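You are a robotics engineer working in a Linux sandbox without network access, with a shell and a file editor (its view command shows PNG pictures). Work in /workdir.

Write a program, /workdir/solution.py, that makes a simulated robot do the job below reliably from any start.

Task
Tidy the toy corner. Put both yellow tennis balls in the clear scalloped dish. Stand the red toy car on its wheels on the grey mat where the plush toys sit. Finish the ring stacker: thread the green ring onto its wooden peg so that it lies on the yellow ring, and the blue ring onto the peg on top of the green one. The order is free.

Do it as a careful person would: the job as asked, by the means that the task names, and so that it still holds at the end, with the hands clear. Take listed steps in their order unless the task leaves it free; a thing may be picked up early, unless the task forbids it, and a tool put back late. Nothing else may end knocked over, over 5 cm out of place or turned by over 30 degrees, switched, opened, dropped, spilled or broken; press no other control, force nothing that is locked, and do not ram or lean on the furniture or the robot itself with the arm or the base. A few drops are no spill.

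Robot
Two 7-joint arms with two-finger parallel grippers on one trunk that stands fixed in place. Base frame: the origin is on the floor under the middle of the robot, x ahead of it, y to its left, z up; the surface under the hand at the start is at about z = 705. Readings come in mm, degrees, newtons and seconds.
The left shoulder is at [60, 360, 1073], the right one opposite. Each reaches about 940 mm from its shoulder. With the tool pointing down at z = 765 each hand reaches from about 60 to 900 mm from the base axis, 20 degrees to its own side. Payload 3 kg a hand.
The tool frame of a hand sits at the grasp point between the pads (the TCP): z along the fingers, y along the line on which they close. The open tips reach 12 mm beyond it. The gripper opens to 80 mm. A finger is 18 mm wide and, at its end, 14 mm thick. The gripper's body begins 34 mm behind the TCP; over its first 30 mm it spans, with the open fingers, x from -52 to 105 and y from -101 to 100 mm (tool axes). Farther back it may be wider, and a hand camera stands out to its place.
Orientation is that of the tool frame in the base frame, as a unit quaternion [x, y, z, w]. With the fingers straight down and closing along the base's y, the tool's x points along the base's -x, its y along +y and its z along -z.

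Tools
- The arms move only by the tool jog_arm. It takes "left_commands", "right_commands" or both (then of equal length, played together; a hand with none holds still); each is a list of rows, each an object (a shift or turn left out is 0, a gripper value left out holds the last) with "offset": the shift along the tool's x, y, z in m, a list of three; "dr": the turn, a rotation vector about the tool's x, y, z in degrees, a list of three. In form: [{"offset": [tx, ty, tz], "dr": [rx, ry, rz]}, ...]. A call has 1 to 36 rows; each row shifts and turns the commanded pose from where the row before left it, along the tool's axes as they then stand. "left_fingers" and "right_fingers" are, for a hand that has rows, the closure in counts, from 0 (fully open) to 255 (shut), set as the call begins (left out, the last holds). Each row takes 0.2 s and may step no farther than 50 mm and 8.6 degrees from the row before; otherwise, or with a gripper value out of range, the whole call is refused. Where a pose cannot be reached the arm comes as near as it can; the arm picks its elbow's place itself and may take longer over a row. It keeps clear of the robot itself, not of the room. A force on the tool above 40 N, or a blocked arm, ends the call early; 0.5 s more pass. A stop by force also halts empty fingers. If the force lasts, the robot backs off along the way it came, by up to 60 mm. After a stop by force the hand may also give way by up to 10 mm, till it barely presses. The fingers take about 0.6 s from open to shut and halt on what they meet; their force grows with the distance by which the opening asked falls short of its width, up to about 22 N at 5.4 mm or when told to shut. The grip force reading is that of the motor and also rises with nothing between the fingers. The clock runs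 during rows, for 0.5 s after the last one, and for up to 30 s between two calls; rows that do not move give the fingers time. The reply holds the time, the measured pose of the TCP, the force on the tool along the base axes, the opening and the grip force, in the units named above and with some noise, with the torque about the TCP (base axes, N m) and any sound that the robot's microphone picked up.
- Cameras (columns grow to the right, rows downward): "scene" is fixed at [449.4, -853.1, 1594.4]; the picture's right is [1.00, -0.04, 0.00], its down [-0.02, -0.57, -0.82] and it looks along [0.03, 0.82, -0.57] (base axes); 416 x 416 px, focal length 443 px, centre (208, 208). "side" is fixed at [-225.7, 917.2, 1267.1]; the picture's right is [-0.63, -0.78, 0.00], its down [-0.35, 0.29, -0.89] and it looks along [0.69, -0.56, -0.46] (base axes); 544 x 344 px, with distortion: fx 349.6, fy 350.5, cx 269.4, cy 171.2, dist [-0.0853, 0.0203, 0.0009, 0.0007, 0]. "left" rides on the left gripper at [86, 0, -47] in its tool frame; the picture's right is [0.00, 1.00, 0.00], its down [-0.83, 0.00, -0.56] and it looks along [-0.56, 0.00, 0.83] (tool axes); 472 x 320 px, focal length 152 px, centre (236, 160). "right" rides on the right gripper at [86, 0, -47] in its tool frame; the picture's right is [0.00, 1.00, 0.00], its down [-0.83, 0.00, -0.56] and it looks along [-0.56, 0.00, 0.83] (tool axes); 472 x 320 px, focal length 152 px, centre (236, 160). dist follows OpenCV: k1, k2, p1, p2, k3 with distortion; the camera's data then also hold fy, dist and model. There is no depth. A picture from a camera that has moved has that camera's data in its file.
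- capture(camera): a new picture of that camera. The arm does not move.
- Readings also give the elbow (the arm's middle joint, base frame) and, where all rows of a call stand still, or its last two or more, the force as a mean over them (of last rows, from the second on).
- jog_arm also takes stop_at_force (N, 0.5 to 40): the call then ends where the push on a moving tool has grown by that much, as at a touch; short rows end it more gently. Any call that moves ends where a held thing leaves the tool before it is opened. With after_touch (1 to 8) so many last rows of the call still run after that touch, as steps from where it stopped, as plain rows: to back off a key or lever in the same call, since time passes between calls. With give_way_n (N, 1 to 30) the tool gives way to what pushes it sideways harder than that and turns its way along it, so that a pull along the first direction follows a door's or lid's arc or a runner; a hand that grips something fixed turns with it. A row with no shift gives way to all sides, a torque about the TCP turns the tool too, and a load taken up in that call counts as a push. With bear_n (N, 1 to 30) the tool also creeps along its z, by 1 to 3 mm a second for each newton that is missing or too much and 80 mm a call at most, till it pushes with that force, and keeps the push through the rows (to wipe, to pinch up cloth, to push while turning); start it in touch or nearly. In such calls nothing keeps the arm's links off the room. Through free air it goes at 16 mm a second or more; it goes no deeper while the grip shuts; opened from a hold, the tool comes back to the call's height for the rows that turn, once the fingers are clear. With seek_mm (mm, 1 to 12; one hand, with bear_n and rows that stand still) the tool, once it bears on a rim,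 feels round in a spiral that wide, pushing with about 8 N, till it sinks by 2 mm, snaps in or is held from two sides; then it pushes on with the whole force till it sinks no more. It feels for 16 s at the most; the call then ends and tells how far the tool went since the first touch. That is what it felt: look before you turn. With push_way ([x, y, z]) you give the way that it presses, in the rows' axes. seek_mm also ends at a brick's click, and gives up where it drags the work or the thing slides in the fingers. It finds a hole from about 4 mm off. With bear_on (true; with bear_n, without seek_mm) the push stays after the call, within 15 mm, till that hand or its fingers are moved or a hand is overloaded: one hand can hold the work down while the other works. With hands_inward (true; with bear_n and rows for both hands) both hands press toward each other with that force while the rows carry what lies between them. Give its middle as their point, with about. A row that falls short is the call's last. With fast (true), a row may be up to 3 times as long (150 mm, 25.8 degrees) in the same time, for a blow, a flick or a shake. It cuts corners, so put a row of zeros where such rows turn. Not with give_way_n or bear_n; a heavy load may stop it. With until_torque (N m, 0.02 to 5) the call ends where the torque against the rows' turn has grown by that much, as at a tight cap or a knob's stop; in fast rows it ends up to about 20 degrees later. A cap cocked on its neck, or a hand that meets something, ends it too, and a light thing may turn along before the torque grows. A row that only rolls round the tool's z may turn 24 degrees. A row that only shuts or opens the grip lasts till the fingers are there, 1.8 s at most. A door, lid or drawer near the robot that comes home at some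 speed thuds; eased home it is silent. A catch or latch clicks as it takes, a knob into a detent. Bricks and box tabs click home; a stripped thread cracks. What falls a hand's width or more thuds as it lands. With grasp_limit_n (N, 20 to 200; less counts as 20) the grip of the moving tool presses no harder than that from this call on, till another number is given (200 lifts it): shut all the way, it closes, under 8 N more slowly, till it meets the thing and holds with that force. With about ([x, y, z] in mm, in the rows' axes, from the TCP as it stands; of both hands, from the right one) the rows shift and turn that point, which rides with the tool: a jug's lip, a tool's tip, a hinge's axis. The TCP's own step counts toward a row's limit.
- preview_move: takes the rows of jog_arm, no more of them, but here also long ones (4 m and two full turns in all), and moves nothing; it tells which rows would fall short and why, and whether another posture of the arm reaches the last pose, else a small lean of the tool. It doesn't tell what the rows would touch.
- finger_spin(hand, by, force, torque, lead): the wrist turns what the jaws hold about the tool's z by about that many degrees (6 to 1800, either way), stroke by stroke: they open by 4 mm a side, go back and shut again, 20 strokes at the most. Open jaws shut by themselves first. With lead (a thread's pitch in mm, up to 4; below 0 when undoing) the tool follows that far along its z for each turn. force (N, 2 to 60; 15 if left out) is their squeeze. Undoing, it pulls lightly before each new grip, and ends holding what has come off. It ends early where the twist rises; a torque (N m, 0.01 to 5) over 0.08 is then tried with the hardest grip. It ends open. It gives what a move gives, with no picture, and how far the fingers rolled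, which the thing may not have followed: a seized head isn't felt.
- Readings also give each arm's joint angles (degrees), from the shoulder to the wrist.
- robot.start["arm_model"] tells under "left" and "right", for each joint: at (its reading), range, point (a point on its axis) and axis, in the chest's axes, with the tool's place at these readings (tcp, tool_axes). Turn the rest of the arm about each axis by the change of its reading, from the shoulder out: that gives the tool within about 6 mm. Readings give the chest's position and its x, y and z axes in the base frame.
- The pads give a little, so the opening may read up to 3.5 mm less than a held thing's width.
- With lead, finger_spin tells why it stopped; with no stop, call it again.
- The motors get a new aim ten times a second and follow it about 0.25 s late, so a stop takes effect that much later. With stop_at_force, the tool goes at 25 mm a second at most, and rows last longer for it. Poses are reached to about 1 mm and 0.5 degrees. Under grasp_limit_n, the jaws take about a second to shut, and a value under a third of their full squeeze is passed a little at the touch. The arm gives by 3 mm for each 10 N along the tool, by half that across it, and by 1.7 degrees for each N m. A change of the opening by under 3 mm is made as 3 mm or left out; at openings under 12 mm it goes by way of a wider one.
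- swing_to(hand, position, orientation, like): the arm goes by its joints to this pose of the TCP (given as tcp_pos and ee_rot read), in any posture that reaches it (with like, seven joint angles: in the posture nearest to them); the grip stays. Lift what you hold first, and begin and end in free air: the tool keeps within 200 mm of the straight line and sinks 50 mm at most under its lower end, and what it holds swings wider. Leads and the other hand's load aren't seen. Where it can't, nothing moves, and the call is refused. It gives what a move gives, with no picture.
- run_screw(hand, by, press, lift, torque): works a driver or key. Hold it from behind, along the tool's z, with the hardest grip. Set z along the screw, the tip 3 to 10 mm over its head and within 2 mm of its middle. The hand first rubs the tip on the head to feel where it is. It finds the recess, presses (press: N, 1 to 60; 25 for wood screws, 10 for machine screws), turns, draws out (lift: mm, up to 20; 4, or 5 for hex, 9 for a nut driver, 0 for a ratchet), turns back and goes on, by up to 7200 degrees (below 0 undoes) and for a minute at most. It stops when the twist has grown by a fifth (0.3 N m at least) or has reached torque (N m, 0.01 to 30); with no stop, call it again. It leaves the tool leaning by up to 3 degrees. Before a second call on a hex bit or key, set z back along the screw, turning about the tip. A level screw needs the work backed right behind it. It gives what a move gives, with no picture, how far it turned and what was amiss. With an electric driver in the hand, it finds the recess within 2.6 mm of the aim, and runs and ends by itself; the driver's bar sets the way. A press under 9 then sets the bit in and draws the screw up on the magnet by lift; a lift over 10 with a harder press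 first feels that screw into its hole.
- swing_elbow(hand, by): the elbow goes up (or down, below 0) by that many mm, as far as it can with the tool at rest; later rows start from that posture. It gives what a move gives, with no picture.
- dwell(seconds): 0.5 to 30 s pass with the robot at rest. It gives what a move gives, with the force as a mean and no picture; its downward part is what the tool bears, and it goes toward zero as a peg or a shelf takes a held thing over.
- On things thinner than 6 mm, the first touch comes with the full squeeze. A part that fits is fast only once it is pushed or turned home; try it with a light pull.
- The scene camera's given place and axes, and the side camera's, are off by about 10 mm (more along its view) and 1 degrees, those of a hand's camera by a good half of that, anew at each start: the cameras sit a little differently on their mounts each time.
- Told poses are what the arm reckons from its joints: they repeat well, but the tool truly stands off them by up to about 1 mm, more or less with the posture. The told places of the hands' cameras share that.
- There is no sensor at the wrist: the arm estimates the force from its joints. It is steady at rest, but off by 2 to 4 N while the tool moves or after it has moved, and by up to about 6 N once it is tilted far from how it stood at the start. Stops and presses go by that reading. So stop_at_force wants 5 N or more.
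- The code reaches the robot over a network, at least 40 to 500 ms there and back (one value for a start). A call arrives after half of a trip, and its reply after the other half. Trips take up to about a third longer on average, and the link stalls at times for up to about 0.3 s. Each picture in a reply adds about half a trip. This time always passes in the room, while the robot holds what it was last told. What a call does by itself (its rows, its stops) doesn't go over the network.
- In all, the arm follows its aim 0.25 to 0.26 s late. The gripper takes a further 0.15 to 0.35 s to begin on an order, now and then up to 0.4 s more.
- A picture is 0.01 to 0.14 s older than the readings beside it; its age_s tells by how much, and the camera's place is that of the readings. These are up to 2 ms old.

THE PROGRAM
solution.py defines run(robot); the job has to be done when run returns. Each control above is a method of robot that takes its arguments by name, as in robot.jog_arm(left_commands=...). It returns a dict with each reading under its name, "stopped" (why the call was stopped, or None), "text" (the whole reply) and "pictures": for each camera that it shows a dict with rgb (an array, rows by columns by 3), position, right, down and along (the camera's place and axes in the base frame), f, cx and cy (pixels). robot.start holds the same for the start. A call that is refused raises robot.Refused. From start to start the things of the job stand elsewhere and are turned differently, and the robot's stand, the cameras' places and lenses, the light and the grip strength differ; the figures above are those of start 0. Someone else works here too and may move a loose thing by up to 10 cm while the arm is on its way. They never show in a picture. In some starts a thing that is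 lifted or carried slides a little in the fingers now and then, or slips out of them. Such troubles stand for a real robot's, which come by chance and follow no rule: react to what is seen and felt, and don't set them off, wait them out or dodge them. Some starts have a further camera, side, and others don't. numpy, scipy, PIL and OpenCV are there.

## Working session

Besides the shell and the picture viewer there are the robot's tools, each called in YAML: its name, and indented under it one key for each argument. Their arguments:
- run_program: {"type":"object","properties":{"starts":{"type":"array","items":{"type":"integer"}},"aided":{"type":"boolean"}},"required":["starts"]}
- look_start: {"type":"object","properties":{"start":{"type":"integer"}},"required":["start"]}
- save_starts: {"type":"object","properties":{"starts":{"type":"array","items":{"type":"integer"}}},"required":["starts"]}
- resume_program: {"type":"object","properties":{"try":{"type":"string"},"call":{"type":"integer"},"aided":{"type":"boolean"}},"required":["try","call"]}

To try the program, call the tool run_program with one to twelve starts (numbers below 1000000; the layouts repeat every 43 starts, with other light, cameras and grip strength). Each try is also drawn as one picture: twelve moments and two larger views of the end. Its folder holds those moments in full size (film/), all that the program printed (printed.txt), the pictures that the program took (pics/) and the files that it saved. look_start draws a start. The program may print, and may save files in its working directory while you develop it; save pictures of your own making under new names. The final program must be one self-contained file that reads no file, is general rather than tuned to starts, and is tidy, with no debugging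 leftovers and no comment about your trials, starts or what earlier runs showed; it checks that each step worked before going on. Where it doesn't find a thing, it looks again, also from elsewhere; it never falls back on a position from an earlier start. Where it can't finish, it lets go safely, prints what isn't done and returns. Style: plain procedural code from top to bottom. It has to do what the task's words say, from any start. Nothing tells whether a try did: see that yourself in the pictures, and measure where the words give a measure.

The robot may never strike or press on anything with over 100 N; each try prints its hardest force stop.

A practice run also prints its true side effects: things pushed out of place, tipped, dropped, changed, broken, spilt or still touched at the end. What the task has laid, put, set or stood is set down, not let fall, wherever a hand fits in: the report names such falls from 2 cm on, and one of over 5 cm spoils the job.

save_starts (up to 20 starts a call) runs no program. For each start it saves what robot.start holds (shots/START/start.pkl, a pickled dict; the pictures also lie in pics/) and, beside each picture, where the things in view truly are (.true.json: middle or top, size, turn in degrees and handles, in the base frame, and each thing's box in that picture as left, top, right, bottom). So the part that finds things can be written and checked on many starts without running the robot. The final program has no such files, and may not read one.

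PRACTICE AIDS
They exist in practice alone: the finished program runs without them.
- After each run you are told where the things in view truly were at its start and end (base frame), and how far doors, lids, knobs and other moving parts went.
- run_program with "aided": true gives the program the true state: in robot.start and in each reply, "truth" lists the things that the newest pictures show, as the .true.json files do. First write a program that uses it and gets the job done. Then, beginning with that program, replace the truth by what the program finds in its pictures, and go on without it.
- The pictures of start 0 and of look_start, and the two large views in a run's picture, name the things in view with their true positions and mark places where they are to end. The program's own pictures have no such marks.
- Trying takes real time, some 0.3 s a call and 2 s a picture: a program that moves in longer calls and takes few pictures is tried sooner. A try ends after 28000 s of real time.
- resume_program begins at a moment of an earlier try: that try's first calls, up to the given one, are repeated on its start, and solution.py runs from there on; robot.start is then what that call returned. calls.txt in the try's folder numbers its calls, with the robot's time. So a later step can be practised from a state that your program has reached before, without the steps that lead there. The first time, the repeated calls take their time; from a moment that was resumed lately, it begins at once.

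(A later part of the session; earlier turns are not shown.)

```bash
cd /workdir; ls dev dev/parts runs; wc -l dev/parts/*.py; cat dev/build.sh; cat dev/parts/00_head.py dev/parts/10_vision.py
```

```text
dev:
build.sh
col.py
debug.py
ed.py
geo.py
geo2.py
kin.py
lib.py
mont.py
parts
probe1_body.py
probe2_body.py
replay.py
t_car.py
t_cars.py
t_dbg.py
t_none.py
t_plan.py
t_spheres.py
t_start.py
t_track.py
t_v.py

dev/parts:
00_head.py
10_vision.py
20_track.py
30_room.py
40_plan.py
50_move.py
60_jobs.py

runs:
002_start0
003_start0
003_start8
004_start0
005_start0
006_start0
006_start16
006_start19
006_start7
  136 dev/parts/00_head.py
  324 dev/parts/10_vision.py
  133 dev/parts/20_track.py
  208 dev/parts/30_room.py
  192 dev/parts/40_plan.py
  194 dev/parts/50_move.py
  211 dev/parts/60_jobs.py
 1398 total
#!/bin/bash
cd /workdir/dev
if [ "$1" = clean ]; then cat parts/*.py > ../solution.py; else cat parts/*.py debug.py > ../solution.py; fi
python3 -m pyflakes ../solution.py 2>/dev/null | head; python3 -c "compile(open('/workdir/solution.py').read(),'s','exec')"; wc -l ../solution.py
"""Tidy the toy corner: car onto the mat, green and blue ring onto the peg, both balls into the dish.

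Lengths are in mm and angles in degrees, in the base frame. A hand pose is given by a heading and a
lean: the camera side of the hand faces the heading, and the fingers lean that way from the vertical.
"""
import cv2
import numpy as np
from scipy import ndimage
from scipy.spatial.distance import cdist
from scipy.spatial.transform import Rotation, Slerp

HANDS = ("left", "right")
OTHER = {"left": "right", "right": "left"}
UP = np.array([0.0, 0.0, 1.0])
TABLE = 705.0

BALL_RADIUS = 33.0
RING_RADIUS = {"green": 36.0, "blue": 30.0}
RING_THICKNESS = 18.0
RING_SEAT = {"green": TABLE + 79.0, "blue": TABLE + 97.0}
PEG_TOP = TABLE + 143.0
DISH_RIM, DISH_HEIGHT, DISH_FLAT, DISH_FLOOR = 110.0, 29.0, 62.0, 7.0
CAR_BODY = [(-59, 7), (-61, 14), (-60, 30), (-47, 34), (30, 34), (57, 30), (62, 15), (60, 7)]
CAR_CABIN = [(-47, 32), (-31, 59), (-27, 61), (9, 61), (13, 59), (31, 32)]
CAR_MIDDLE, CAR_WIDTH, CAR_TRACK, CAR_AXLE, CAR_WHEEL = 31.0, 38.0, 62.0, 36.0, 16.0

# The room that each thing takes up: its height against the distance from its middle (for the car, its axis).
BULK = {"ball": [(0, 66), (17, 62), (28, 51), (34, 33)],
        "green": [(0, 18), (37, 18)],
        "blue": [(0, 18), (31, 18)],
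        "stacker": [(0, 144), (10, 144), (11, 106), (31, 106), (49, 52), (61, 20)],
        "dish": [(0, 0), (62, 0), (63, 8), (102, 30), (114, 30)],
        "car": [(0, 62), (20, 62), (24, 35), (37, 33)]}

# The furniture, measured from the free corner of the mat, which lies in the corner of the room.
TABLE_FRONT, TABLE_LEFT, BACK_WALL, LEFT_WALL = -440.0, 400.0, 425.0, 520.0
CURTAIN, PLUSH_TOYS = (-55.0, 395.0), (250.0, 115.0)

# How much of a thing's outline has to be found in a picture for it to count as seen.
LEAST_QUALITY = {"mat": 0.3, "dish": 0.42, "stacker": 0.55, "car": 0.6, "ball": 0.45, "green": 0.45, "blue": 0.55}
JOBS = {"car": "the red car is not on the mat",
        "green": "the green ring is not on the peg",
        "blue": "the blue ring is not on the peg",
        "ball": "the two tennis balls are not both in the dish"}


# ---------------------------------------------------------------- geometry

def turn_z(angle):
    angle = np.radians(angle)
    c, s, o = np.cos(angle), np.sin(angle), np.zeros_like(angle)
    return np.stack([np.stack([c, -s, o], -1), np.stack([s, c, o], -1), np.stack([o, o, o + 1], -1)], -2)


def turn_by(vector):
    return Rotation.from_rotvec(vector).as_matrix()


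def hand_rotation(heading, lean):
    lean = np.radians(lean)
    c, s, o = np.cos(lean), np.sin(lean), np.zeros_like(lean)
    return turn_z(heading) @ np.stack([np.stack([c, o, s], -1), np.stack([o, o - 1, o], -1),
                                       np.stack([s, o, -c], -1)], -2)


def cross_matrix(vectors):
    return np.cross(np.eye(3), vectors[..., None, :])


def heading_of(vector):
    return np.degrees(np.arctan2(vector[..., 1], vector[..., 0]))


def wrap(angle):
    return (angle + 180.0) % 360.0 - 180.0


def angle_between(rot, other):
    return np.degrees(Rotation.from_matrix(rot.T @ other).magnitude())


def apart(a, b):
    return np.hypot(a[..., 0] - b[..., 0], a[..., 1] - b[..., 1])


def circle(count):
    angles = np.arange(count) * 2 * np.pi / count
    return np.column_stack([np.cos(angles), np.sin(angles)])


def grid(*axes):
    return np.stack(np.meshgrid(*axes, indexing="ij"), -1).astype(float)


def lathe(profile, count=48):
    return np.array([(r * c, r * s, z) for r, z in profile for c, s in circle(count)])


def extrude(profile, low, high):
    return np.array([(x, y, z - CAR_MIDDLE) for x, z in profile for y in (low, high)], float)


def ring_points(radius, height=0.0):
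    half = RING_THICKNESS / 2
    angles = np.radians(np.linspace(-90, 90, 9))
    return lathe(zip(radius - half + half * np.cos(angles), height + half * np.sin(angles)))


def build_shapes():
    """Each shape is a list of convex coloured parts, and a list of plain parts that may hide them."""
    angles = np.radians(np.linspace(-90, 90, 21))
    wheels = [extrude(circle(14) * CAR_WHEEL + (x, CAR_WHEEL), y * CAR_WIDTH / 2, y * CAR_TRACK / 2)
              for x in (-CAR_AXLE, CAR_AXLE) for y in (-1, 1)]
    return {"ball": ([lathe(BALL_RADIUS * np.column_stack([np.cos(angles), np.sin(angles)]), 40)], []),
            "green": ([ring_points(RING_RADIUS["green"])], []),
            "blue": ([ring_points(RING_RADIUS["blue"])], []),
            "stacker": ([ring_points(54, -18), ring_points(48, 0), ring_points(42, 18)],
                        [lathe([(11, 27), (11, 102)], 10)]),
            "car": ([extrude(part, -CAR_WIDTH / 2, CAR_WIDTH / 2) for part in (CAR_BODY, CAR_CABIN)], wheels)}


SHAPES = build_shapes()
MIDDLE_HEIGHT = {"ball": BALL_RADIUS, "green": RING_THICKNESS / 2, "blue": RING_THICKNESS / 2,
                 "stacker": 43.0, "car": CAR_MIDDLE, "dish": DISH_HEIGHT}


RING_LEAN = 44.0
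ENTRY, HOVER = 50.0, 100.0

MAP_CELL = 4.0
MAP = grid(np.arange(-320, 1280, MAP_CELL), np.arange(-1000, 1040, MAP_CELL))
MAP_LEVELS = (8, 14, 19, 25, 31, 36, 44, 53, 63, 68, 80, 94, 107, 125, 146, 170, 280, 430, 2000)
MAP_RADII = np.array([12, 15, 19, 24, 30, 37, 45, 55, 66, 80, 96, 120])
VOXELS = grid(np.arange(200, 1160, 8), np.arange(-904, 1000, 8), TABLE + np.arange(12, 160, 12))


# ---------------------------------------------------------------- pictures

def camera_pose(world, view):
    """The told pose of the camera, corrected by the mounting error estimated so far."""
    error = world["mounts"][view["camera"]]
    return view["told_pos"] + view["told_rot"] @ error[:3], view["told_rot"] @ turn_by(error[3:])


def project(world, view, points):
    origin, rot = camera_pose(world, view)
    local = (points - origin) @ rot
    return local[..., :2] / np.maximum(local[..., 2:], 5.0) * view["f"] + view["centre"]


def back_project(world, view, pixels, height):
    origin, rot = camera_pose(world, view)
    rays = np.concatenate([(pixels - view["centre"]) / view["f"], np.ones_like(pixels[..., :1])], -1) @ rot.T
    return origin + rays * (origin[2] - height) / np.maximum(-rays[..., 2:], 1e-3)


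def sample(image, pixels, outside=0.0):
    flat = pixels.reshape(-1, 2)
    values = ndimage.map_coordinates(image.astype(np.float32, copy=False), [flat[:, 1], flat[:, 0]],
                                     order=1, cval=outside)
    return values.reshape(pixels.shape[:-1])


def on_table(world, points, margin=0.0):
    """Whether the points lie over the table or the mat; before the mat is found, roughly in reach."""
    x, y = points[..., 0], points[..., 1]
    if world["corner"] is None:
        return (x > 300) & (x < 1050) & (np.abs(y) < 700)
    x, y = x - world["corner"][0], y - world["corner"][1]
    left = np.where(x > 0, TABLE_LEFT + 60, TABLE_LEFT)
    return (x > TABLE_FRONT + margin) & (x < BACK_WALL - margin) & (y < left - margin) & (points[..., 1] > -1100)


def paint(mask, pixels):
    cv2.fillConvexPoly(mask, cv2.convexHull(np.clip(pixels, -4000, 4000).round().astype(np.int32)), 1)


def hand_mask(world, view, side):
    """The pixels that the camera's own fingers and palm cover."""
    pos, rot = hand_pose(world, side)
    half = world["reading"][side + "_width"] / 2
    mask = np.zeros(view["rgb"].shape[:2], np.uint8)
    parts = [grid((-24, 24), (-105, 105), (-31, -70)).reshape(-1, 3)]
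    for sign in (-1, 1):
        tip = grid((-11, 11), (sign * (half - 1.5), sign * (half + 17)), (14, -9)).reshape(-1, 3)
        root = grid((-13, 13), (sign * (half - 1.5), sign * (half + 30)), (-25, -40)).reshape(-1, 3)
        parts.append(np.vstack([tip, root]))
    for part in parts:
        paint(mask, project(world, view, pos + part @ rot.T))
    return mask > 0


def make_view(world, camera, picture):
    """Sort a picture's pixels by their colour relative to the wood of the table."""
    rgb = np.asarray(picture["rgb"], np.float32)
    f, centre = float(picture["f"]), np.array([picture["cx"], picture["cy"]]) - 0.5
    if picture.get("dist") is not None:
        lens = np.array([[f, 0, centre[0]], [0, picture.get("fy", f), centre[1]], [0, 0, 1]])
        pinhole = np.array([[f, 0, centre[0]], [0, f, centre[1]], [0, 0, 1]])
        rgb = cv2.undistort(rgb, lens, np.array(picture["dist"], float), None, pinhole)
    axes = np.column_stack([picture["right"], picture["down"], picture["along"]])
    view = {"camera": camera, "rgb": rgb, "f": f, "centre": centre,
            "told_pos": np.array(picture["position"], float), "told_rot": Rotation.from_matrix(axes).as_matrix()}
    view["hidden"] = hand_mask(world, view, camera) if camera in HANDS else np.zeros(rgb.shape[:2], bool)
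    view["pixels"] = grid(np.arange(rgb.shape[0]), np.arange(rgb.shape[1]))[..., ::-1]
    log = np.log(cv2.GaussianBlur(rgb, (0, 0), 0.7) + 4)
    red, blue = log[..., 0] - log[..., 1], log[..., 2] - log[..., 1]
    wood = on_table(world, back_project(world, view, view["pixels"], TABLE)) & ~view["hidden"]
    wood &= (red > -0.08) & (red < 0.32) & (blue > -0.8) & (blue < -0.24)
    if camera not in world["wood"] or wood.sum() > world["wood"][camera][0]:
        tint = (np.median(red[wood]), np.median(blue[wood])) if wood.sum() > 500 else (0.12, -0.46)
        world["wood"][camera] = (wood.sum(), *tint)
    _, wood_red, wood_blue = world["wood"][camera]
    red, blue = red - wood_red, blue - wood_blue
    r, g, b = np.moveaxis(rgb / np.exp([wood_red, 0, wood_blue]).astype(np.float32), -1, 0)
    scarlet = (red > 0.5) & (blue > -0.5)
    view.update(red=red, blue=blue, light=log[..., 1])
    view["masks"] = {"ball": (blue < -0.6) & (red < -0.06) & (red > -0.42),
                     "green": (red < -0.4) & (blue < 0.08) & (blue > -0.95),
                     "blue": (red < -0.3) & (blue > 0.55),
                     "car": scarlet,
                     "stacker": scarlet | ((blue < -0.42) & (red > -0.06))}
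    view["yellow"] = (blue < -0.42) & (red > -0.06) & (red < 0.7)
    view["strength"] = {"ball": g - b, "green": g - r, "blue": b - r, "car": r - g, "stacker": r - b}
    return view


# ---------------------------------------------------------------- finding things

def rest_height(world, kind, points):
    """The height of a thing's middle where it lies on the table or in the dish."""
    height = np.full(np.shape(points)[:-1], TABLE + MIDDLE_HEIGHT[kind])
    dish = world["things"].get("dish")
    if dish is not None and kind not in ("dish", "stacker"):
        height = height + DISH_FLOOR * (apart(points, dish["pos"]) < DISH_RIM - 15)
    return height


def match_scores(world, view, kind, places, rot):
    """For each place: the share of the shape's picture that has its colour, less the share around it."""
    points = np.vstack(SHAPES[kind][0])
    points = points[::max(1, len(points) // 110) | 1] @ rot.T
    pixels = project(world, view, places[:, None] + points)
    rim = np.take_along_axis(pixels, (pixels @ circle(20).T).argmax(1)[..., None], 1)
    rim = np.concatenate([rim, (rim + np.roll(rim, 1, 1)) / 2], 1)
    middle = (rim.max(1, keepdims=True) + rim.min(1, keepdims=True)) / 2
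    shares = []
    for scales in ((0.55, 0.7, 0.85), (1.2, 1.35)):
        probes = np.concatenate([middle + scale * (rim - middle) for scale in scales], 1)
        seen = 1 - sample(view["hidden"], probes, 1.0)
        shares.append((sample(view["masks"][kind], probes) * seen).sum(1) / np.maximum(seen.sum(1), 0.55 * seen.shape[1]))
    return shares[0] - 0.7 * shares[1]


def outline(world, view, kind, pos, rot):
    """Points of the shape's outline as the camera should see it, with their pixels and outward normals."""
    coloured, plain = SHAPES[kind]
    hulls = []
    for part in coloured + plain:
        points = pos + part @ rot.T
        pixels = project(world, view, points)
        order = cv2.convexHull(pixels.astype(np.float32), returnPoints=False)[:, 0]
        points, pixels = points[order], pixels[order]
        edges = np.roll(pixels, -1, 0) - pixels
        lengths = np.linalg.norm(edges, axis=1) + 1e-9
        normals = np.column_stack([edges[:, 1], -edges[:, 0]]) / lengths[:, None]
        normals *= np.sign(np.sum(normals * (pixels - pixels.mean(0))))
        hulls.append((points, pixels, lengths, normals))
    found = []
    for index, (points, pixels, lengths, normals) in enumerate(hulls[:len(coloured)]):
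        ends = np.cumsum(lengths)
        along = np.linspace(0, ends[-1], int(np.clip(ends[-1] / 1.5, 30, 120)), endpoint=False)
        edge = np.searchsorted(ends, along, side="right")
        share = (1 - (ends[edge] - along) / lengths[edge])[:, None]
        after = (edge + 1) % len(points)
        spots = pixels[edge] + share * (pixels[after] - pixels[edge])
        free = np.ones(len(spots), bool)
        for other, (_, corners, _, sides) in enumerate(hulls):
            if other != index:
                free &= ((spots + 1.5 * normals[edge]) @ sides.T - np.sum(corners * sides, 1)).max(1) > 0.5
        found.append(np.hstack([points[edge] + share * (points[after] - points[edge]), spots, normals[edge]])[free])
    found = np.vstack(found)
    return found[:, :3], found[:, 3:5], found[:, 5:]


def edge_offsets(view, kind, pixels, normals, reach):
    """How far along each normal the colour's edge lies, whether there is one, and whether it can be seen."""
    steps = np.arange(-reach - 1.5, reach + 1.6, 0.5)
    profile = sample(view["strength"][kind], pixels[:, None] + steps[:, None] * normals[:, None])
    fall = -ndimage.gaussian_filter1d(profile, 1.4, axis=1, order=1, mode="nearest")
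    peak = (fall * np.exp(-0.5 * (steps / (1.5 * reach)) ** 2))[:, 3:-3].argmax(1) + 3
    before, at, after = (fall[np.arange(len(fall)), peak + k] for k in (-1, 0, 1))
    offsets = steps[peak] + 0.5 * np.clip((before - after) / np.minimum(2 * (before - 2 * at + after), -1e-6), -1, 1)
    inner, outer = (pixels + (offsets + k)[:, None] * normals for k in (-2.0, 3.0))
    seen = (sample(view["hidden"], pixels - 2 * normals, 1.0) < 0.5) & (sample(view["hidden"], pixels + 3 * normals, 1.0) < 0.5)
    mask = view["masks"][kind]
    return offsets, seen & (at > 0.5) & (sample(mask, inner) > 0.5) & (sample(mask, outer) < 0.5), seen


def fit_outline(world, view, kind, pos, rot, slack=(60.0, 60.0, 5.0), axes=()):
    """Shift the shape, and turn it about the given axes, till its outline lies on the picture's edges."""
    origin, camera = camera_pose(world, view)
    first, turned, blur = pos, np.zeros(len(axes)), 0.0
    prior = np.diag(1 / np.square([*slack, *[0.35] * len(axes), 0.25]))
    for reach in (7.0, 5.0, 4.0, 3.0, 2.0, 2.0):
        points, pixels, normals = outline(world, view, kind, pos, rot)
        if len(points) < 12:
            return None
        offsets, good, seen = edge_offsets(view, kind, pixels, normals, reach)
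        if good.sum() < 12:
            return None
        local = (points - origin) @ camera
        slope = np.column_stack([normals, -np.sum(normals * local[:, :2], 1) / local[:, 2]])
        slope = view["f"] / local[:, 2:] * slope @ camera.T
        jacobian = np.column_stack([slope, *[np.sum(slope * np.cross(axis, points - pos), 1) for axis in axes],
                                    np.ones(len(points))])
        miss, step = offsets - blur, np.zeros(len(prior))
        for _ in range(4):
            weights = good / (1 + ((miss - jacobian @ step) / (0.3 * reach)) ** 2) * 40 / max(good.sum(), 40)
            normal = jacobian.T @ (weights[:, None] * jacobian) + prior
            step = np.linalg.solve(normal, jacobian.T @ (weights * miss) - prior @ np.r_[pos - first, turned, blur])
        pos, turned, blur = pos + step[:3], turned + step[3:-1], blur + step[-1]
        for axis, angle in zip(axes, step[3:-1]):
            rot = turn_by(angle * axis) @ rot
    distance = np.linalg.norm(pos - origin)
    close = good & (np.abs(miss - jacobian @ step) < 0.7 + 0.8 * view["f"] / distance)
    normal[:3, :3] += np.eye(3) / 60.0 ** 2 - prior[:3, :3]
    return {"pos": pos, "rot": rot, "spread": np.linalg.inv(normal)[:3, :3], "distance": distance,
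            "quality": close.sum() / max(seen.sum(), 0.55 * len(seen))}


def silhouette(world, view, parts, pos, rot):
    mask = np.zeros(view["hidden"].shape, np.uint8)
    for part in parts:
        paint(mask, project(world, view, pos + part @ rot.T))
    return mask > 0


def is_car(world, view, fit):
    """Other red toys reach out beyond the car's outline, or are red where its wheels would be."""
    body = silhouette(world, view, SHAPES["car"][0], fit["pos"], fit["rot"])
    blobs = ndimage.label(view["masks"]["car"] & ~view["hidden"])[0]
    red = np.isin(blobs, np.setdiff1d(blobs[body], 0))
    if not (red & body).any() or (red & ~ndimage.binary_dilation(body, iterations=2)).sum() > 0.12 * body.sum():
        return False
    near = np.sign((camera_pose(world, view)[0] - fit["pos"]) @ fit["rot"][:, 1])
    hubs = np.array([(x + 9 * c, near * CAR_TRACK / 2, CAR_WHEEL + 9 * s - CAR_MIDDLE)
                     for x in (-CAR_AXLE, CAR_AXLE) for c, s in circle(8)])
    pixels = project(world, view, fit["pos"] + hubs @ fit["rot"].T)
    wheels = sample(view["strength"]["car"], pixels)
    return np.percentile(wheels, 40) < 0.35 * np.median(view["strength"]["car"][red & body])


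def resting_turns(kind):
    """The ways in which a thing may stand on the table."""
    return turn_z(np.arange(0.0, 360.0, 20.0)) if kind == "car" else np.eye(3)[None]


def find_shapes(world, view, kind):
    """All places in the picture where the colour and the outline agree with the shape, best first."""
    mask = view["yellow"] if kind == "stacker" else view["masks"][kind]
    mask = ndimage.binary_opening(mask & ~view["hidden"])
    height = TABLE + MIDDLE_HEIGHT[kind]
    places = back_project(world, view, view["pixels"][mask], height + 18 * (kind == "stacker"))
    cell = 12.0 if kind == "car" else 8.0
    places = np.unique(np.round(places[on_table(world, places, -30)] / cell), axis=0) * cell
    places = places[::1 + len(places) // 900]
    places[:, 2] = rest_height(world, kind, places)
    if kind in RING_SEAT and "stacker" in world["things"]:
        seats = grid((-4, 0, 4), (-4, 0, 4), [RING_SEAT[kind]]).reshape(-1, 3)
        places = np.vstack([places, seats + world["things"]["stacker"]["pos"] * (1, 1, 0)])
    if not len(places):
        return []
    turns = resting_turns(kind)
    scores = np.array([match_scores(world, view, kind, places, rot) for rot in turns])
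    fits = []
    for _ in range(4):
        best = scores.max(0).argmax()
        if scores[:, best].max() < 0.45:
            break
        around = np.linalg.norm(places - places[best], axis=1) < 45
        tries = []
        for turn in np.argsort(-scores[:, around].max(1))[:6]:
            place = places[around][scores[turn, around].argmax()]
            fit = fit_outline(world, view, kind, place, turns[turn], axes=[UP] if kind == "car" else [])
            if fit is not None:
                fit["match"] = match_scores(world, view, kind, fit["pos"][None], fit["rot"])[0]
                fit["rest"] = place[2] if place[2] > height + 20 else float(rest_height(world, kind, fit["pos"]))
                tries.append(fit)
        fit = max(tries, key=lambda fit: fit["quality"] + fit["match"], default=None)
        fresh = fit is not None and all(np.linalg.norm(fit["pos"] - other["pos"]) > 40 for other in fits)
        if fresh and (kind != "car" or is_car(world, view, fit)):
            fits.append(fit)
        scores[:, around] = 0
    return sorted(fits, key=lambda fit: -fit["quality"] - fit["match"])


def plane_fit(world, view, pos, error, quality):
    """A find whose height was taken as given, so that it tells nothing of the distance."""
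    ray = pos - camera_pose(world, view)[0]
    return {"pos": pos, "rot": np.eye(3), "spread": error ** 2 * np.eye(3) + 0.1 * np.outer(ray, ray),
            "rest": pos[2], "distance": np.linalg.norm(ray), "quality": float(quality), "match": 1.0}


def find_dish(world, view):
    """The glass shows as fine bright lines: look for a ring of them, then fit a circle to its rim."""
    bright = np.log(cv2.GaussianBlur(view["rgb"] @ np.float32([0.2, 0.35, 0.45]), (0, 0), 0.6) + 4)
    lines = np.minimum(cv2.morphologyEx(bright, cv2.MORPH_TOPHAT, np.ones((5, 5), np.uint8)), 0.16)
    plain = (np.abs(view["red"]) < 0.25) & (view["blue"] > -0.25) & (view["blue"] < 0.6) & ~view["hidden"]
    plain = ndimage.binary_erosion(plain, iterations=3)
    height, cell = TABLE + DISH_HEIGHT, 3.0
    plane = grid(np.arange(150, 1250, cell), np.arange(-900, 1000, cell), [height])[:, :, 0]
    pixels = project(world, view, plane)
    seen = (sample(plain, pixels) * on_table(world, plane, -60)).astype(np.float32)
    flat = sample(lines, pixels) * seen
    radius = np.linalg.norm(grid(np.arange(-47, 48), np.arange(-47, 48)), axis=-1) * cell
    means = []
    for low, high in ((DISH_RIM - 22, DISH_RIM + 4), (DISH_RIM + 8, DISH_RIM + 30)):
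        kernel = ((radius > low) & (radius < high)).astype(np.float32)
        means.append(cv2.filter2D(flat, -1, kernel) / np.maximum(cv2.filter2D(seen, -1, kernel), 0.5 * kernel.sum()))
    score = (means[0] - means[1]) * on_table(world, plane, 60)
    pos = plane[np.unravel_index(score.argmax(), score.shape)]
    rays = np.column_stack([circle(120), np.zeros(120)])
    radii = np.arange(DISH_RIM - 16, DISH_RIM + 16.1, 1.0)
    for _ in range(4):
        pixels = project(world, view, pos + rays[:, None] * radii[:, None])
        profile = ndimage.uniform_filter(sample(lines, pixels), (3, 2), mode=("wrap", "nearest"))
        beyond = sample(lines, project(world, view, pos + rays[:, None] * (radii[:, None] + 9)))
        profile -= ndimage.uniform_filter(beyond, (3, 5), mode=("wrap", "nearest"))
        seen = sample(plain, pixels).mean(1) > 0.8
        good = seen & (profile.max(1) > 0.03)
        if good.sum() < 30:
            return []
        miss, step = radii[profile.argmax(1)] - DISH_RIM, np.zeros(2)
        for _ in range(5):
            weights = good / (1 + ((miss - rays[:, :2] @ step) / 3) ** 2)
            step = np.linalg.solve(rays[:, :2].T @ (weights[:, None] * rays[:, :2]), rays[:, :2].T @ (weights * miss))
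        pos = pos + np.r_[step, 0]
    close = good & (np.abs(miss - rays[:, :2] @ step) < 5)
    return [plane_fit(world, view, pos, 3.0, close.sum() / max(seen.sum(), 75))]


def find_mat(world, view):
    """The free corner of the mat, where two edges between wood and something darker and greyer meet."""
    cell, span = 4.0, 80
    plane = grid(np.arange(350, 1300, cell), np.arange(-500, 1200, cell), [TABLE])[:, :, 0]
    pixels = project(world, view, plane)
    red, blue, light = (cv2.blur(sample(view[key], pixels), (3, 3)) for key in ("red", "blue", "light"))
    seen = cv2.blur(sample(view["hidden"], pixels, 1.0), (3, 3)) < 0.01
    wood = seen & (np.abs(red) < 0.15) & (np.abs(blue) < 0.2)
    runs = []
    for axis in (0, 1):
        redder, bluer, lighter = (np.roll(layer, -3, axis) - np.roll(layer, 3, axis) for layer in (red, blue, light))
        edge = np.roll(wood, 3, axis) & np.roll(seen, -3, axis) & (np.abs(redder) < 0.12)
        edge &= (bluer > 0.05) & (bluer < 0.3) & (lighter < -0.25) & (lighter > -1.0)
        runs.append(ndimage.uniform_filter1d(edge.astype(np.float32), span, 1 - axis, mode="constant", origin=-span // 2))
    score = cv2.GaussianBlur(np.sqrt(np.maximum(runs[0] * runs[1], 0)), (0, 0), 1.5)
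    return [plane_fit(world, view, plane[np.unravel_index(score.argmax(), score.shape)], 7.0, score.max())]
```

```bash
cd /workdir; cat dev/parts/20_track.py dev/parts/30_room.py
```

```text
# ---------------------------------------------------------------- keeping track of things

def hand_pose(world, side):
    reading = world["reading"]
    return np.array(reading[side + "_tcp_pos"], float), Rotation.from_quat(reading[side + "_ee_rot"]).as_matrix()


def is_held(world, thing):
    return world["load"] is not None and world["load"]["thing"] is thing


def calibrate(world):
    """Adjust the cameras' mounts and the places of things together, so that all sightings agree."""
    cameras, anchors, sightings = list(world["mounts"]), world["anchors"], world["sightings"]
    camera = np.array([cameras.index(sighting["camera"]) for sighting in sightings])
    anchor, told_pos, told_rot, seen, weight = (np.array([sighting[key] for sighting in sightings])
                                                for key in ("anchor", "told_pos", "told_rot", "local", "weight"))
    doubt = [(4, 4, 7, 0.011, 0.011, 0.011) if name in HANDS else (12, 12, 20, 0.02, 0.02, 0.02) for name in cameras]
    split, rows = 6 * len(cameras), np.arange(len(sightings))[:, None]
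    prior = 1 / np.square(np.r_[np.ravel(doubt), np.tile((500, 500, 0.7), len(anchors))])
    wanted = np.r_[np.zeros(split), np.ravel([(*spot["pos"][:2], spot["rest"]) for spot in anchors])]
    state = np.r_[np.ravel(list(world["mounts"].values())), np.ravel([spot["pos"] for spot in anchors])]
    for _ in range(10):
        mounts, places = state[:split].reshape(-1, 6), state[split:].reshape(-1, 3)
        twist = turn_by(mounts[camera, 3:])
        told = np.einsum("ni,nij->nj", places[anchor] - told_pos, told_rot) - mounts[camera, :3]
        local = np.einsum("ni,nij->nj", told, twist)
        miss = np.einsum("nij,nj->ni", weight, local - seen)
        slopes = weight @ np.concatenate([-twist.swapaxes(1, 2), cross_matrix(local), (told_rot @ twist).swapaxes(1, 2)], 2)
        columns = np.hstack([6 * camera[:, None] + np.arange(6), split + 3 * anchor[:, None] + np.arange(3)])
        jacobian = np.zeros((len(sightings), len(state), 3))
        jacobian[rows, columns] = slopes.swapaxes(1, 2)
        jacobian = jacobian.swapaxes(1, 2).reshape(-1, len(state))
        trust = np.repeat(1 / (1 + np.sum(miss ** 2, 1) / 6), 3)
        normal = jacobian.T @ (trust[:, None] * jacobian) + np.diag(prior)
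        state = state - np.linalg.solve(normal, jacobian.T @ (trust * miss.ravel()) + prior * (state - wanted))
    world["mounts"] = dict(zip(cameras, state[:split].reshape(-1, 6)))
    for spot, place in zip(anchors, state[split:].reshape(-1, 3)):
        spot["pos"] = place
    for sighting, error in zip(sightings, np.linalg.norm(miss, axis=1)):
        sighting["error"] = error


def anchor_anew(world, track, pos, rest):
    """Begin a new series of sightings for a thing that is new or has moved."""
    world["anchors"].append({"pos": np.array(pos, float), "rest": rest, "track": track})
    track.update(anchor=len(world["anchors"]) - 1, pos=np.array(pos, float), nearest=np.inf)


def looks_gone(world, view, track):
    """Whether the picture shows the thing's last place clearly, and without the thing."""
    pixels = project(world, view, track["pos"] + 20 * np.column_stack([circle(8), np.zeros(8)]))
    if sample(view["hidden"], pixels, 1.0).max() > 0:
        return False
    return track["kind"] not in SHAPES or match_scores(world, view, track["kind"], track["pos"][None], track["rot"])[0] < 0.3


def note_fits(world, view, kind, fits):
    """Give each find to the known thing that it belongs to, or else make it a new one."""
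    tracks = [track for track in world["tracks"] if track["kind"] == kind and not is_held(world, track)]
    origin, camera = camera_pose(world, view)
    noted = []
    for fit in sorted(fits, key=lambda fit: min((apart(fit["pos"], t["pos"]) for t in tracks), default=0)):
        track = min(tracks, key=lambda track: apart(fit["pos"], track["pos"]), default=None)
        gap = np.inf if track is None else apart(fit["pos"], track["pos"])
        same = gap < 15 + 0.05 * (fit["distance"] + (0 if track is None else min(track["nearest"], 1500)))
        if same or (gap < 170 and fit["distance"] < 600 and looks_gone(world, view, track)):
            tracks = [other for other in tracks if other is not track]
        else:
            track = {"kind": kind, "belief": 0.0, "rot": fit["rot"], "shifts": 0}
            world["tracks"].append(track)
        if not same or fit["rest"] != world["anchors"][track["anchor"]]["rest"]:
            anchor_anew(world, track, fit["pos"], fit["rest"])
        local = (fit["pos"] - origin) @ camera
        spread = camera.T @ fit["spread"] @ camera + 0.015 ** 2 * np.outer(local, local)
        spread += (0.4 + 0.3 * fit["distance"] / view["f"]) ** 2 * np.eye(3)
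        sighting = {key: view[key] for key in ("camera", "told_pos", "told_rot")}
        sighting.update(anchor=track["anchor"], local=local, weight=np.linalg.cholesky(np.linalg.inv(spread)).T)
        world["sightings"].append(sighting)
        track["belief"] += (fit["quality"] - LEAST_QUALITY[kind] + 0.05) * min(1.0, 400 / fit["distance"]) ** 2
        noted.append((track, fit, sighting))
    for track in tracks:
        distance = np.linalg.norm(track["pos"] - origin)
        if distance < 450 and kind != "mat" and looks_gone(world, view, track):
            track["belief"] *= 0.5
    return noted


def rank_tracks(world):
    """The most believed track of each kind is the thing itself; of balls there are two."""
    ranked = sorted(world["tracks"], key=lambda track: (not is_held(world, track), -track["belief"]))
    world["things"] = {track["kind"]: track for track in ranked[::-1]}
    world["balls"] = [track for track in ranked if track["kind"] == "ball"][:2]
    world["corner"] = world["things"]["mat"]["pos"] if "mat" in world["things"] else None


def study(world, view):
    """Find all things in a view, and bring the calibration and their places up to date."""
    if view["camera"] in HANDS:
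        world["views"].append(view)
    for kind, least in LEAST_QUALITY.items():
        finder = {"mat": find_mat, "dish": find_dish}.get(kind)
        fits = finder(world, view) if finder else find_shapes(world, view, kind)
        fits = [fit for fit in fits if fit["quality"] >= least and fit["match"] > 0.4
                and abs(fit["pos"][2] - fit["rest"]) < 6 + 0.02 * fit["distance"]]
        noted = note_fits(world, view, kind, fits)
        if not noted:
            continue
        calibrate(world)
        for track, fit, sighting in noted:
            origin, camera = camera_pose(world, view)
            ray = camera @ sighting["local"]
            place = origin + ray * (fit["rest"] - origin[2]) / ray[2]
            if sighting["error"] > 5 and fit["distance"] < 500 and kind != "mat":
                anchor_anew(world, track, place, fit["rest"])
                sighting["anchor"] = track["anchor"]
            if fit["distance"] < max(300, track["nearest"]):
                track["rot"] = fit["rot"] @ turn_z(180.0 * (fit["rot"][:, 0] @ track["rot"][:, 0] < 0))
            track["checked"] = track.get("checked") or (view["camera"] in HANDS and fit["distance"] < 480)
            track.update(view=view, nearest=min(track["nearest"], fit["distance"]),
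                         close=place if fit["distance"] < 280 and kind != "mat" else None)
        for track in world["tracks"]:
            if not is_held(world, track):
                fresh = track["view"] is view and track["close"] is not None
                track["pos"] = track["close"] if fresh else world["anchors"][track["anchor"]]["pos"]
        rank_tracks(world)
    rank_tracks(world)


def real_things(world):
    return [thing for kind, thing in world["things"].items() if kind not in ("mat", "ball")] + world["balls"]


# ---------------------------------------------------------------- free space

def count_votes(world, view):
    """Each voxel gets a vote for being free where bare table shows behind it, and against where it doesn't."""
    bare = (np.abs(view["red"]) < 0.17) & (view["blue"] > -0.24) & (view["blue"] < 0.32)
    useful = on_table(world, back_project(world, view, view["pixels"], TABLE)) & ~view["hidden"]
    things = real_things(world)
    for spot in world["anchors"]:
        kind = spot["track"]["kind"]
        if any(spot["track"] is thing for thing in things):
            radius, top = BULK[kind][-1][0] + (40 if kind == "car" else 6), max(height for _, height in BULK[kind])
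            hull = lathe([(radius, 0), (radius, top / 2), (25 if kind == "stacker" else radius, top + 4)], 12)
            useful &= ~silhouette(world, view, [hull], spot["pos"] - MIDDLE_HEIGHT[kind] * UP, np.eye(3))
    verdict = np.where(useful, ndimage.binary_erosion(bare) + 2 * ~bare, 0).astype(np.uint8)
    origin = camera_pose(world, view)[0]
    near = (apart(VOXELS, origin) < 520) & (VOXELS[..., 2] < origin[2] - 40)
    pixels = project(world, view, VOXELS[near])
    votes = ndimage.map_coordinates(verdict, [pixels[:, 1], pixels[:, 0]], order=0)
    world["free votes"][near] += votes == 1
    world["full votes"][near] += votes == 2


def clutter_heights(world):
    """A height map of the toys that are not part of the job."""
    while world["views"]:
        count_votes(world, world["views"].pop())
    full = (world["full votes"] >= 2) & (world["free votes"] <= 0.1 * world["full votes"])
    full = ndimage.binary_opening(full, np.ones((2, 2, 1)))
    heights = ndimage.maximum_filter((full * (VOXELS[..., 2] - TABLE + 10)).max(2), 3)
    cells = (MAP - VOXELS[0, 0, 0, :2]) / 8
    return ndimage.map_coordinates(heights, [cells[..., 0], cells[..., 1]], order=0)


def height_map(world, without):
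    """The height above the table of everything in the room, but for the things named."""
    heights = clutter_heights(world)
    heights[MAP[..., 0] < 200] = 44
    for arm in world["arms"].values():
        heights[apart(MAP, arm["points"][0]) < 90] = 430
    if world["corner"] is not None:
        x, y = np.moveaxis(MAP - world["corner"][:2], -1, 0)
        heights[(x > PLUSH_TOYS[0]) & (y > PLUSH_TOYS[1])] = 280
        heights[(x > BACK_WALL) | (y > LEFT_WALL) | ((x > CURTAIN[0]) & (y > CURTAIN[1]))] = 2000
    for thing in real_things(world):
        if not any(thing is other for other in without):
            offsets = MAP - thing["pos"][:2]
            if thing["kind"] == "car":
                axis = thing["rot"][:2, 0]
                offsets = offsets - np.clip(offsets @ axis, -32, 32)[..., None] * axis
            radii, tops = np.array(BULK[thing["kind"]], float).T
            foot = max(0.0, round(thing["pos"][2] - MIDDLE_HEIGHT[thing["kind"]] - TABLE - 0.4))
            heights = np.maximum(heights, np.interp(np.linalg.norm(offsets, axis=-1), radii, tops + foot, right=0))
    return heights


def floor_maps(world, *without):
    """For spheres of several sizes: how low their middles may go at each place. The table is left out."""
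    heights = height_map(world, without)
    floors = np.zeros((len(MAP_RADII), *heights.shape), np.float32)
    for below, level in zip((0, *MAP_LEVELS), MAP_LEVELS):
        gaps = cv2.distanceTransform((heights <= below).astype(np.uint8), cv2.DIST_L2, 5) * MAP_CELL
        for floor, radius in zip(floors, MAP_RADII):
            near = gaps < radius
            floor[near] = np.maximum(floor[near], TABLE + level + np.sqrt(radius ** 2 - gaps[near] ** 2))
    return floors


def lift_needed(floors, spheres, margin):
    """How far a body of spheres (x, y, z, radius) has to rise to keep the margin; below zero if it has room."""
    size = np.minimum(np.searchsorted(MAP_RADII, spheres[..., 3] + margin), len(MAP_RADII) - 1)
    cells = np.clip(np.round((spheres[..., :2] - MAP[0, 0]) / MAP_CELL), 0, np.array(MAP.shape[:2]) - 1).astype(int)
    return (floors[size, cells[..., 0], cells[..., 1]] - spheres[..., 2]).max(-1)


def tightness(floors, spheres):
    """A cost for little room round a body, infinite where it would touch something."""
    tight = [lift_needed(floors, spheres, margin) > 0 for margin in (2, 7, 14, 26)]
    return np.where(tight[0], np.inf, 4.0 * tight[1] + 2.0 * tight[2] + 0.7 * tight[3])


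def place_spheres(spheres, pos, rot):
    centres = pos[..., None, :] + spheres[..., :3] @ np.swapaxes(rot, -1, -2)
    return np.concatenate([centres, np.broadcast_to(spheres[..., 3:], (*centres.shape[:-1], 1))], -1)


def hand_spheres(opening):
    """Spheres that cover the fingers, the palm, the camera and the wrist, in the tool frame."""
    fingers = [(0, side * (opening / 2 + out), z, radius)
               for side in (-1, 1) for out, z, radius in ((6, 4, 10), (9, -10, 11), (15, -25, 14))]
    palm = [(x, y, -48, 16) for x in (-9, 9) for y in range(-88, 89, 22)] + [(0, y, -75, 32) for y in range(-70, 71, 35)]
    camera = [(-38, -12, -62, 20), (-38, 12, -62, 20), (94, 0, -66, 22), (60, 0, -82, 16), (30, 0, -95, 20)]
    return np.array(fingers + palm + camera + [(0, 0, -120, 52), (0, 0, -165, 52), (0, 0, -207, 56), (0, 0, -245, 52)], float)


def load_spheres(kind):
    """Spheres that cover a thing, round its middle."""
    if kind == "ball":
        return np.array([(0, 0, 0, BALL_RADIUS)])
    if kind == "car":
        return np.array([(x, y, -13, 21) for x in (-42, 0, 42) for y in (-12, 12)] + [(-9, 0, 10, 24)], float)
    return np.array([(0, 0, 2, 11)] + [(*spot, 2, 11) for spot in circle(12) * (RING_RADIUS[kind] - 10)], float)


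# ---------------------------------------------------------------- the arms' joints

def make_arm(start, side):
    model, chest = start["arm_model"][side], np.array(start["chest position"], float)
    axes = np.array(model["axis"], float)
    return {"at": np.array(model["at"], float), "range": np.array(model["range"], float).T,
            "points": np.array(model["point"], float) + chest, "axes": axes / np.linalg.norm(axes, axis=1)[:, None],
            "tcp": np.array(model["tcp"], float) + chest,
            "rot": Rotation.from_matrix(np.array(model["tool_axes"], float).T).as_matrix(), "neighbour": np.zeros((1, 4))}


def joints(world, side):
    return np.array(world["reading"][side + "_joint angles"], float)


def forward(arm, angles):
    """The tool's place and axes, and each joint's point and axis, for any number of postures."""
    turns = np.radians(angles - arm["at"])[..., None, None]
    spin = cross_matrix(arm["axes"])
    turns = np.eye(3) + np.sin(turns) * spin + (1 - np.cos(turns)) * (spin @ spin)
    rot, shift = np.broadcast_to(np.eye(3), (*angles.shape[:-1], 3, 3)), 0.0
    points, axes = [], []
    for joint, (point, axis) in enumerate(zip(arm["points"], arm["axes"])):
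        points.append(rot @ point + shift)
        axes.append(rot @ axis)
        rot = rot @ turns[..., joint, :, :]
        shift = points[-1] - rot @ point
    return rot @ arm["tcp"] + shift, rot @ arm["rot"], np.stack(points, -2), np.stack(axes, -2)


def solve_joints(arm, pos, rot, angles, steps, settle=0):
    """Move each posture to its tool pose, in the first steps also untwisting the arm. Tells which ones got there."""
    for step in range(steps + 1):
        tcp, tool, points, axes = forward(arm, angles)
        miss = np.hstack([(pos - tcp) / 300, Rotation.from_matrix(rot @ tool.swapaxes(1, 2)).as_rotvec()])
        if step == steps:
            return angles, np.linalg.norm(miss, axis=1) < 0.006
        slopes = np.concatenate([np.cross(axes, tcp[:, None] - points) / 300, axes], 2)
        damping = (0.05 * np.sum(miss ** 2, 1) + 1e-5)[:, None, None] * np.eye(6)
        inverse = slopes @ np.linalg.inv(slopes.swapaxes(1, 2) @ slopes + damping)
        change = inverse @ miss[..., None]
        if step < settle:
            low, high = arm["range"]
            ease = np.clip(angles, low + 25, high - 25) - angles - angles * (0, 0, 0.3, 0, 0.08, 0, 0)
            ease = np.radians(0.6 * ease)[..., None]
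            change = change + ease - inverse @ (slopes.swapaxes(1, 2) @ ease)
        change = change[..., 0] * np.minimum(1, 0.4 / (np.abs(change).max(1) + 1e-9))
        angles = np.clip(angles + np.degrees(change), arm["range"][0] + 4, arm["range"][1] - 4)


def find_postures(arm, pos, rot):
    """Postures for tool poses, from several first guesses. Returns the index of each one's pose, and its angles."""
    wrists = np.array([(0, 50, roll) for roll in (-175, -110, -40, 30, 95)] + [(-75, 30, -120), (75, 30, -120), (-75, 30, 30), (75, 30, 30)])
    index = np.repeat(np.arange(len(pos)), len(wrists))
    base = heading_of(pos - 200 * rot[:, :, 2] - arm["points"][0]) * np.sign(arm["axes"][0, 2])
    guesses = np.column_stack([base[index], np.tile((25, 0, 100), (len(index), 1)), np.tile(wrists, (len(pos), 1))])
    angles, reached = solve_joints(arm, pos[index], rot[index], guesses, 36, settle=26)
    index, angles = index[reached], angles[reached]
    distinct = np.unique(np.column_stack([index, np.round(angles / 25)]), axis=0, return_index=True)[1]
    return index[distinct], angles[distinct]


def trace(arm, angles, positions, rots):
    """Follow paths of tool poses from the given postures. Returns the postures, and which paths were followed."""
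    postures, followed = [], True
    for step in range(positions.shape[1]):
        angles, reached = solve_joints(arm, positions[:, step], rots[:, step], angles, 4)
        postures.append(angles)
        followed = followed & reached
    return np.stack(postures, 1), followed


def arm_spheres(arm, angles):
    """Spheres that cover the elbow, the forearm and the wrist. The two arms are mirror images."""
    _, _, points, axes = forward(arm, angles)
    elbow, wrist, hinge = points[..., 3, :], points[..., 4, :], axes[..., 5, :] * np.sign(arm["axes"][0, 2])
    back = axes[..., 4, :] * np.sign(np.sum(axes[..., 4, :] * (elbow - wrist), -1, keepdims=True))
    parts = [(points[..., 2, :], 62), (elbow + 55 * axes[..., 3, :], 60), (elbow - 55 * axes[..., 3, :], 60),
             (wrist + 300 * back, 62), (wrist + 220 * back, 60), (wrist + 150 * back + 50 * hinge, 56),
             (wrist + 75 * back + 78 * hinge, 48), (wrist + 74 * hinge, 54), (wrist, 55), ((wrist + points[..., 6, :]) / 2, 54)]
    return np.stack([np.concatenate([centre, np.full_like(centre[..., :1], radius)], -1) for centre, radius in parts], -2)


def body_spheres(arm, angles):
    pos, rot, _, _ = forward(arm, angles)
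    return np.concatenate([arm_spheres(arm, angles), place_spheres(hand_spheres(80.0), pos, rot)], -2)


def least_gap(spheres, others):
    gaps = cdist(spheres[..., :3].reshape(-1, 3), others[:, :3]) - others[:, 3]
    return (gaps.min(1).reshape(spheres.shape[:-1]) - spheres[..., 3]).min(-1)


def strain(arm, floors, angles):
    """A cost for postures near a joint's stop, at full stretch, twisted, or close to the room or the resting arm."""
    slack = np.minimum(angles - arm["range"][0], arm["range"][1] - angles)
    cost = (np.clip(1 - slack / 22, 0, 1) ** 2).sum(-1) * 6 + np.clip((55 - angles[..., 3]) / 25, 0, 2) ** 2 * 2
    cost += (np.abs(angles[..., 2]) / 70) ** 2 + (np.abs(angles[..., 4]) / 130) ** 2
    spheres = arm_spheres(arm, angles)
    height = (spheres[..., 2] - spheres[..., 3]).min(-1) - TABLE
    cost += 3.0 * (lift_needed(floors, spheres, 40) > 0) + np.clip(40 - height, 0, None) / 10
    touching = (lift_needed(floors, spheres, 10) > 0) | (height < 8) | (least_gap(spheres, arm["neighbour"]) < 70)
    return np.where(touching, np.inf, cost)
```

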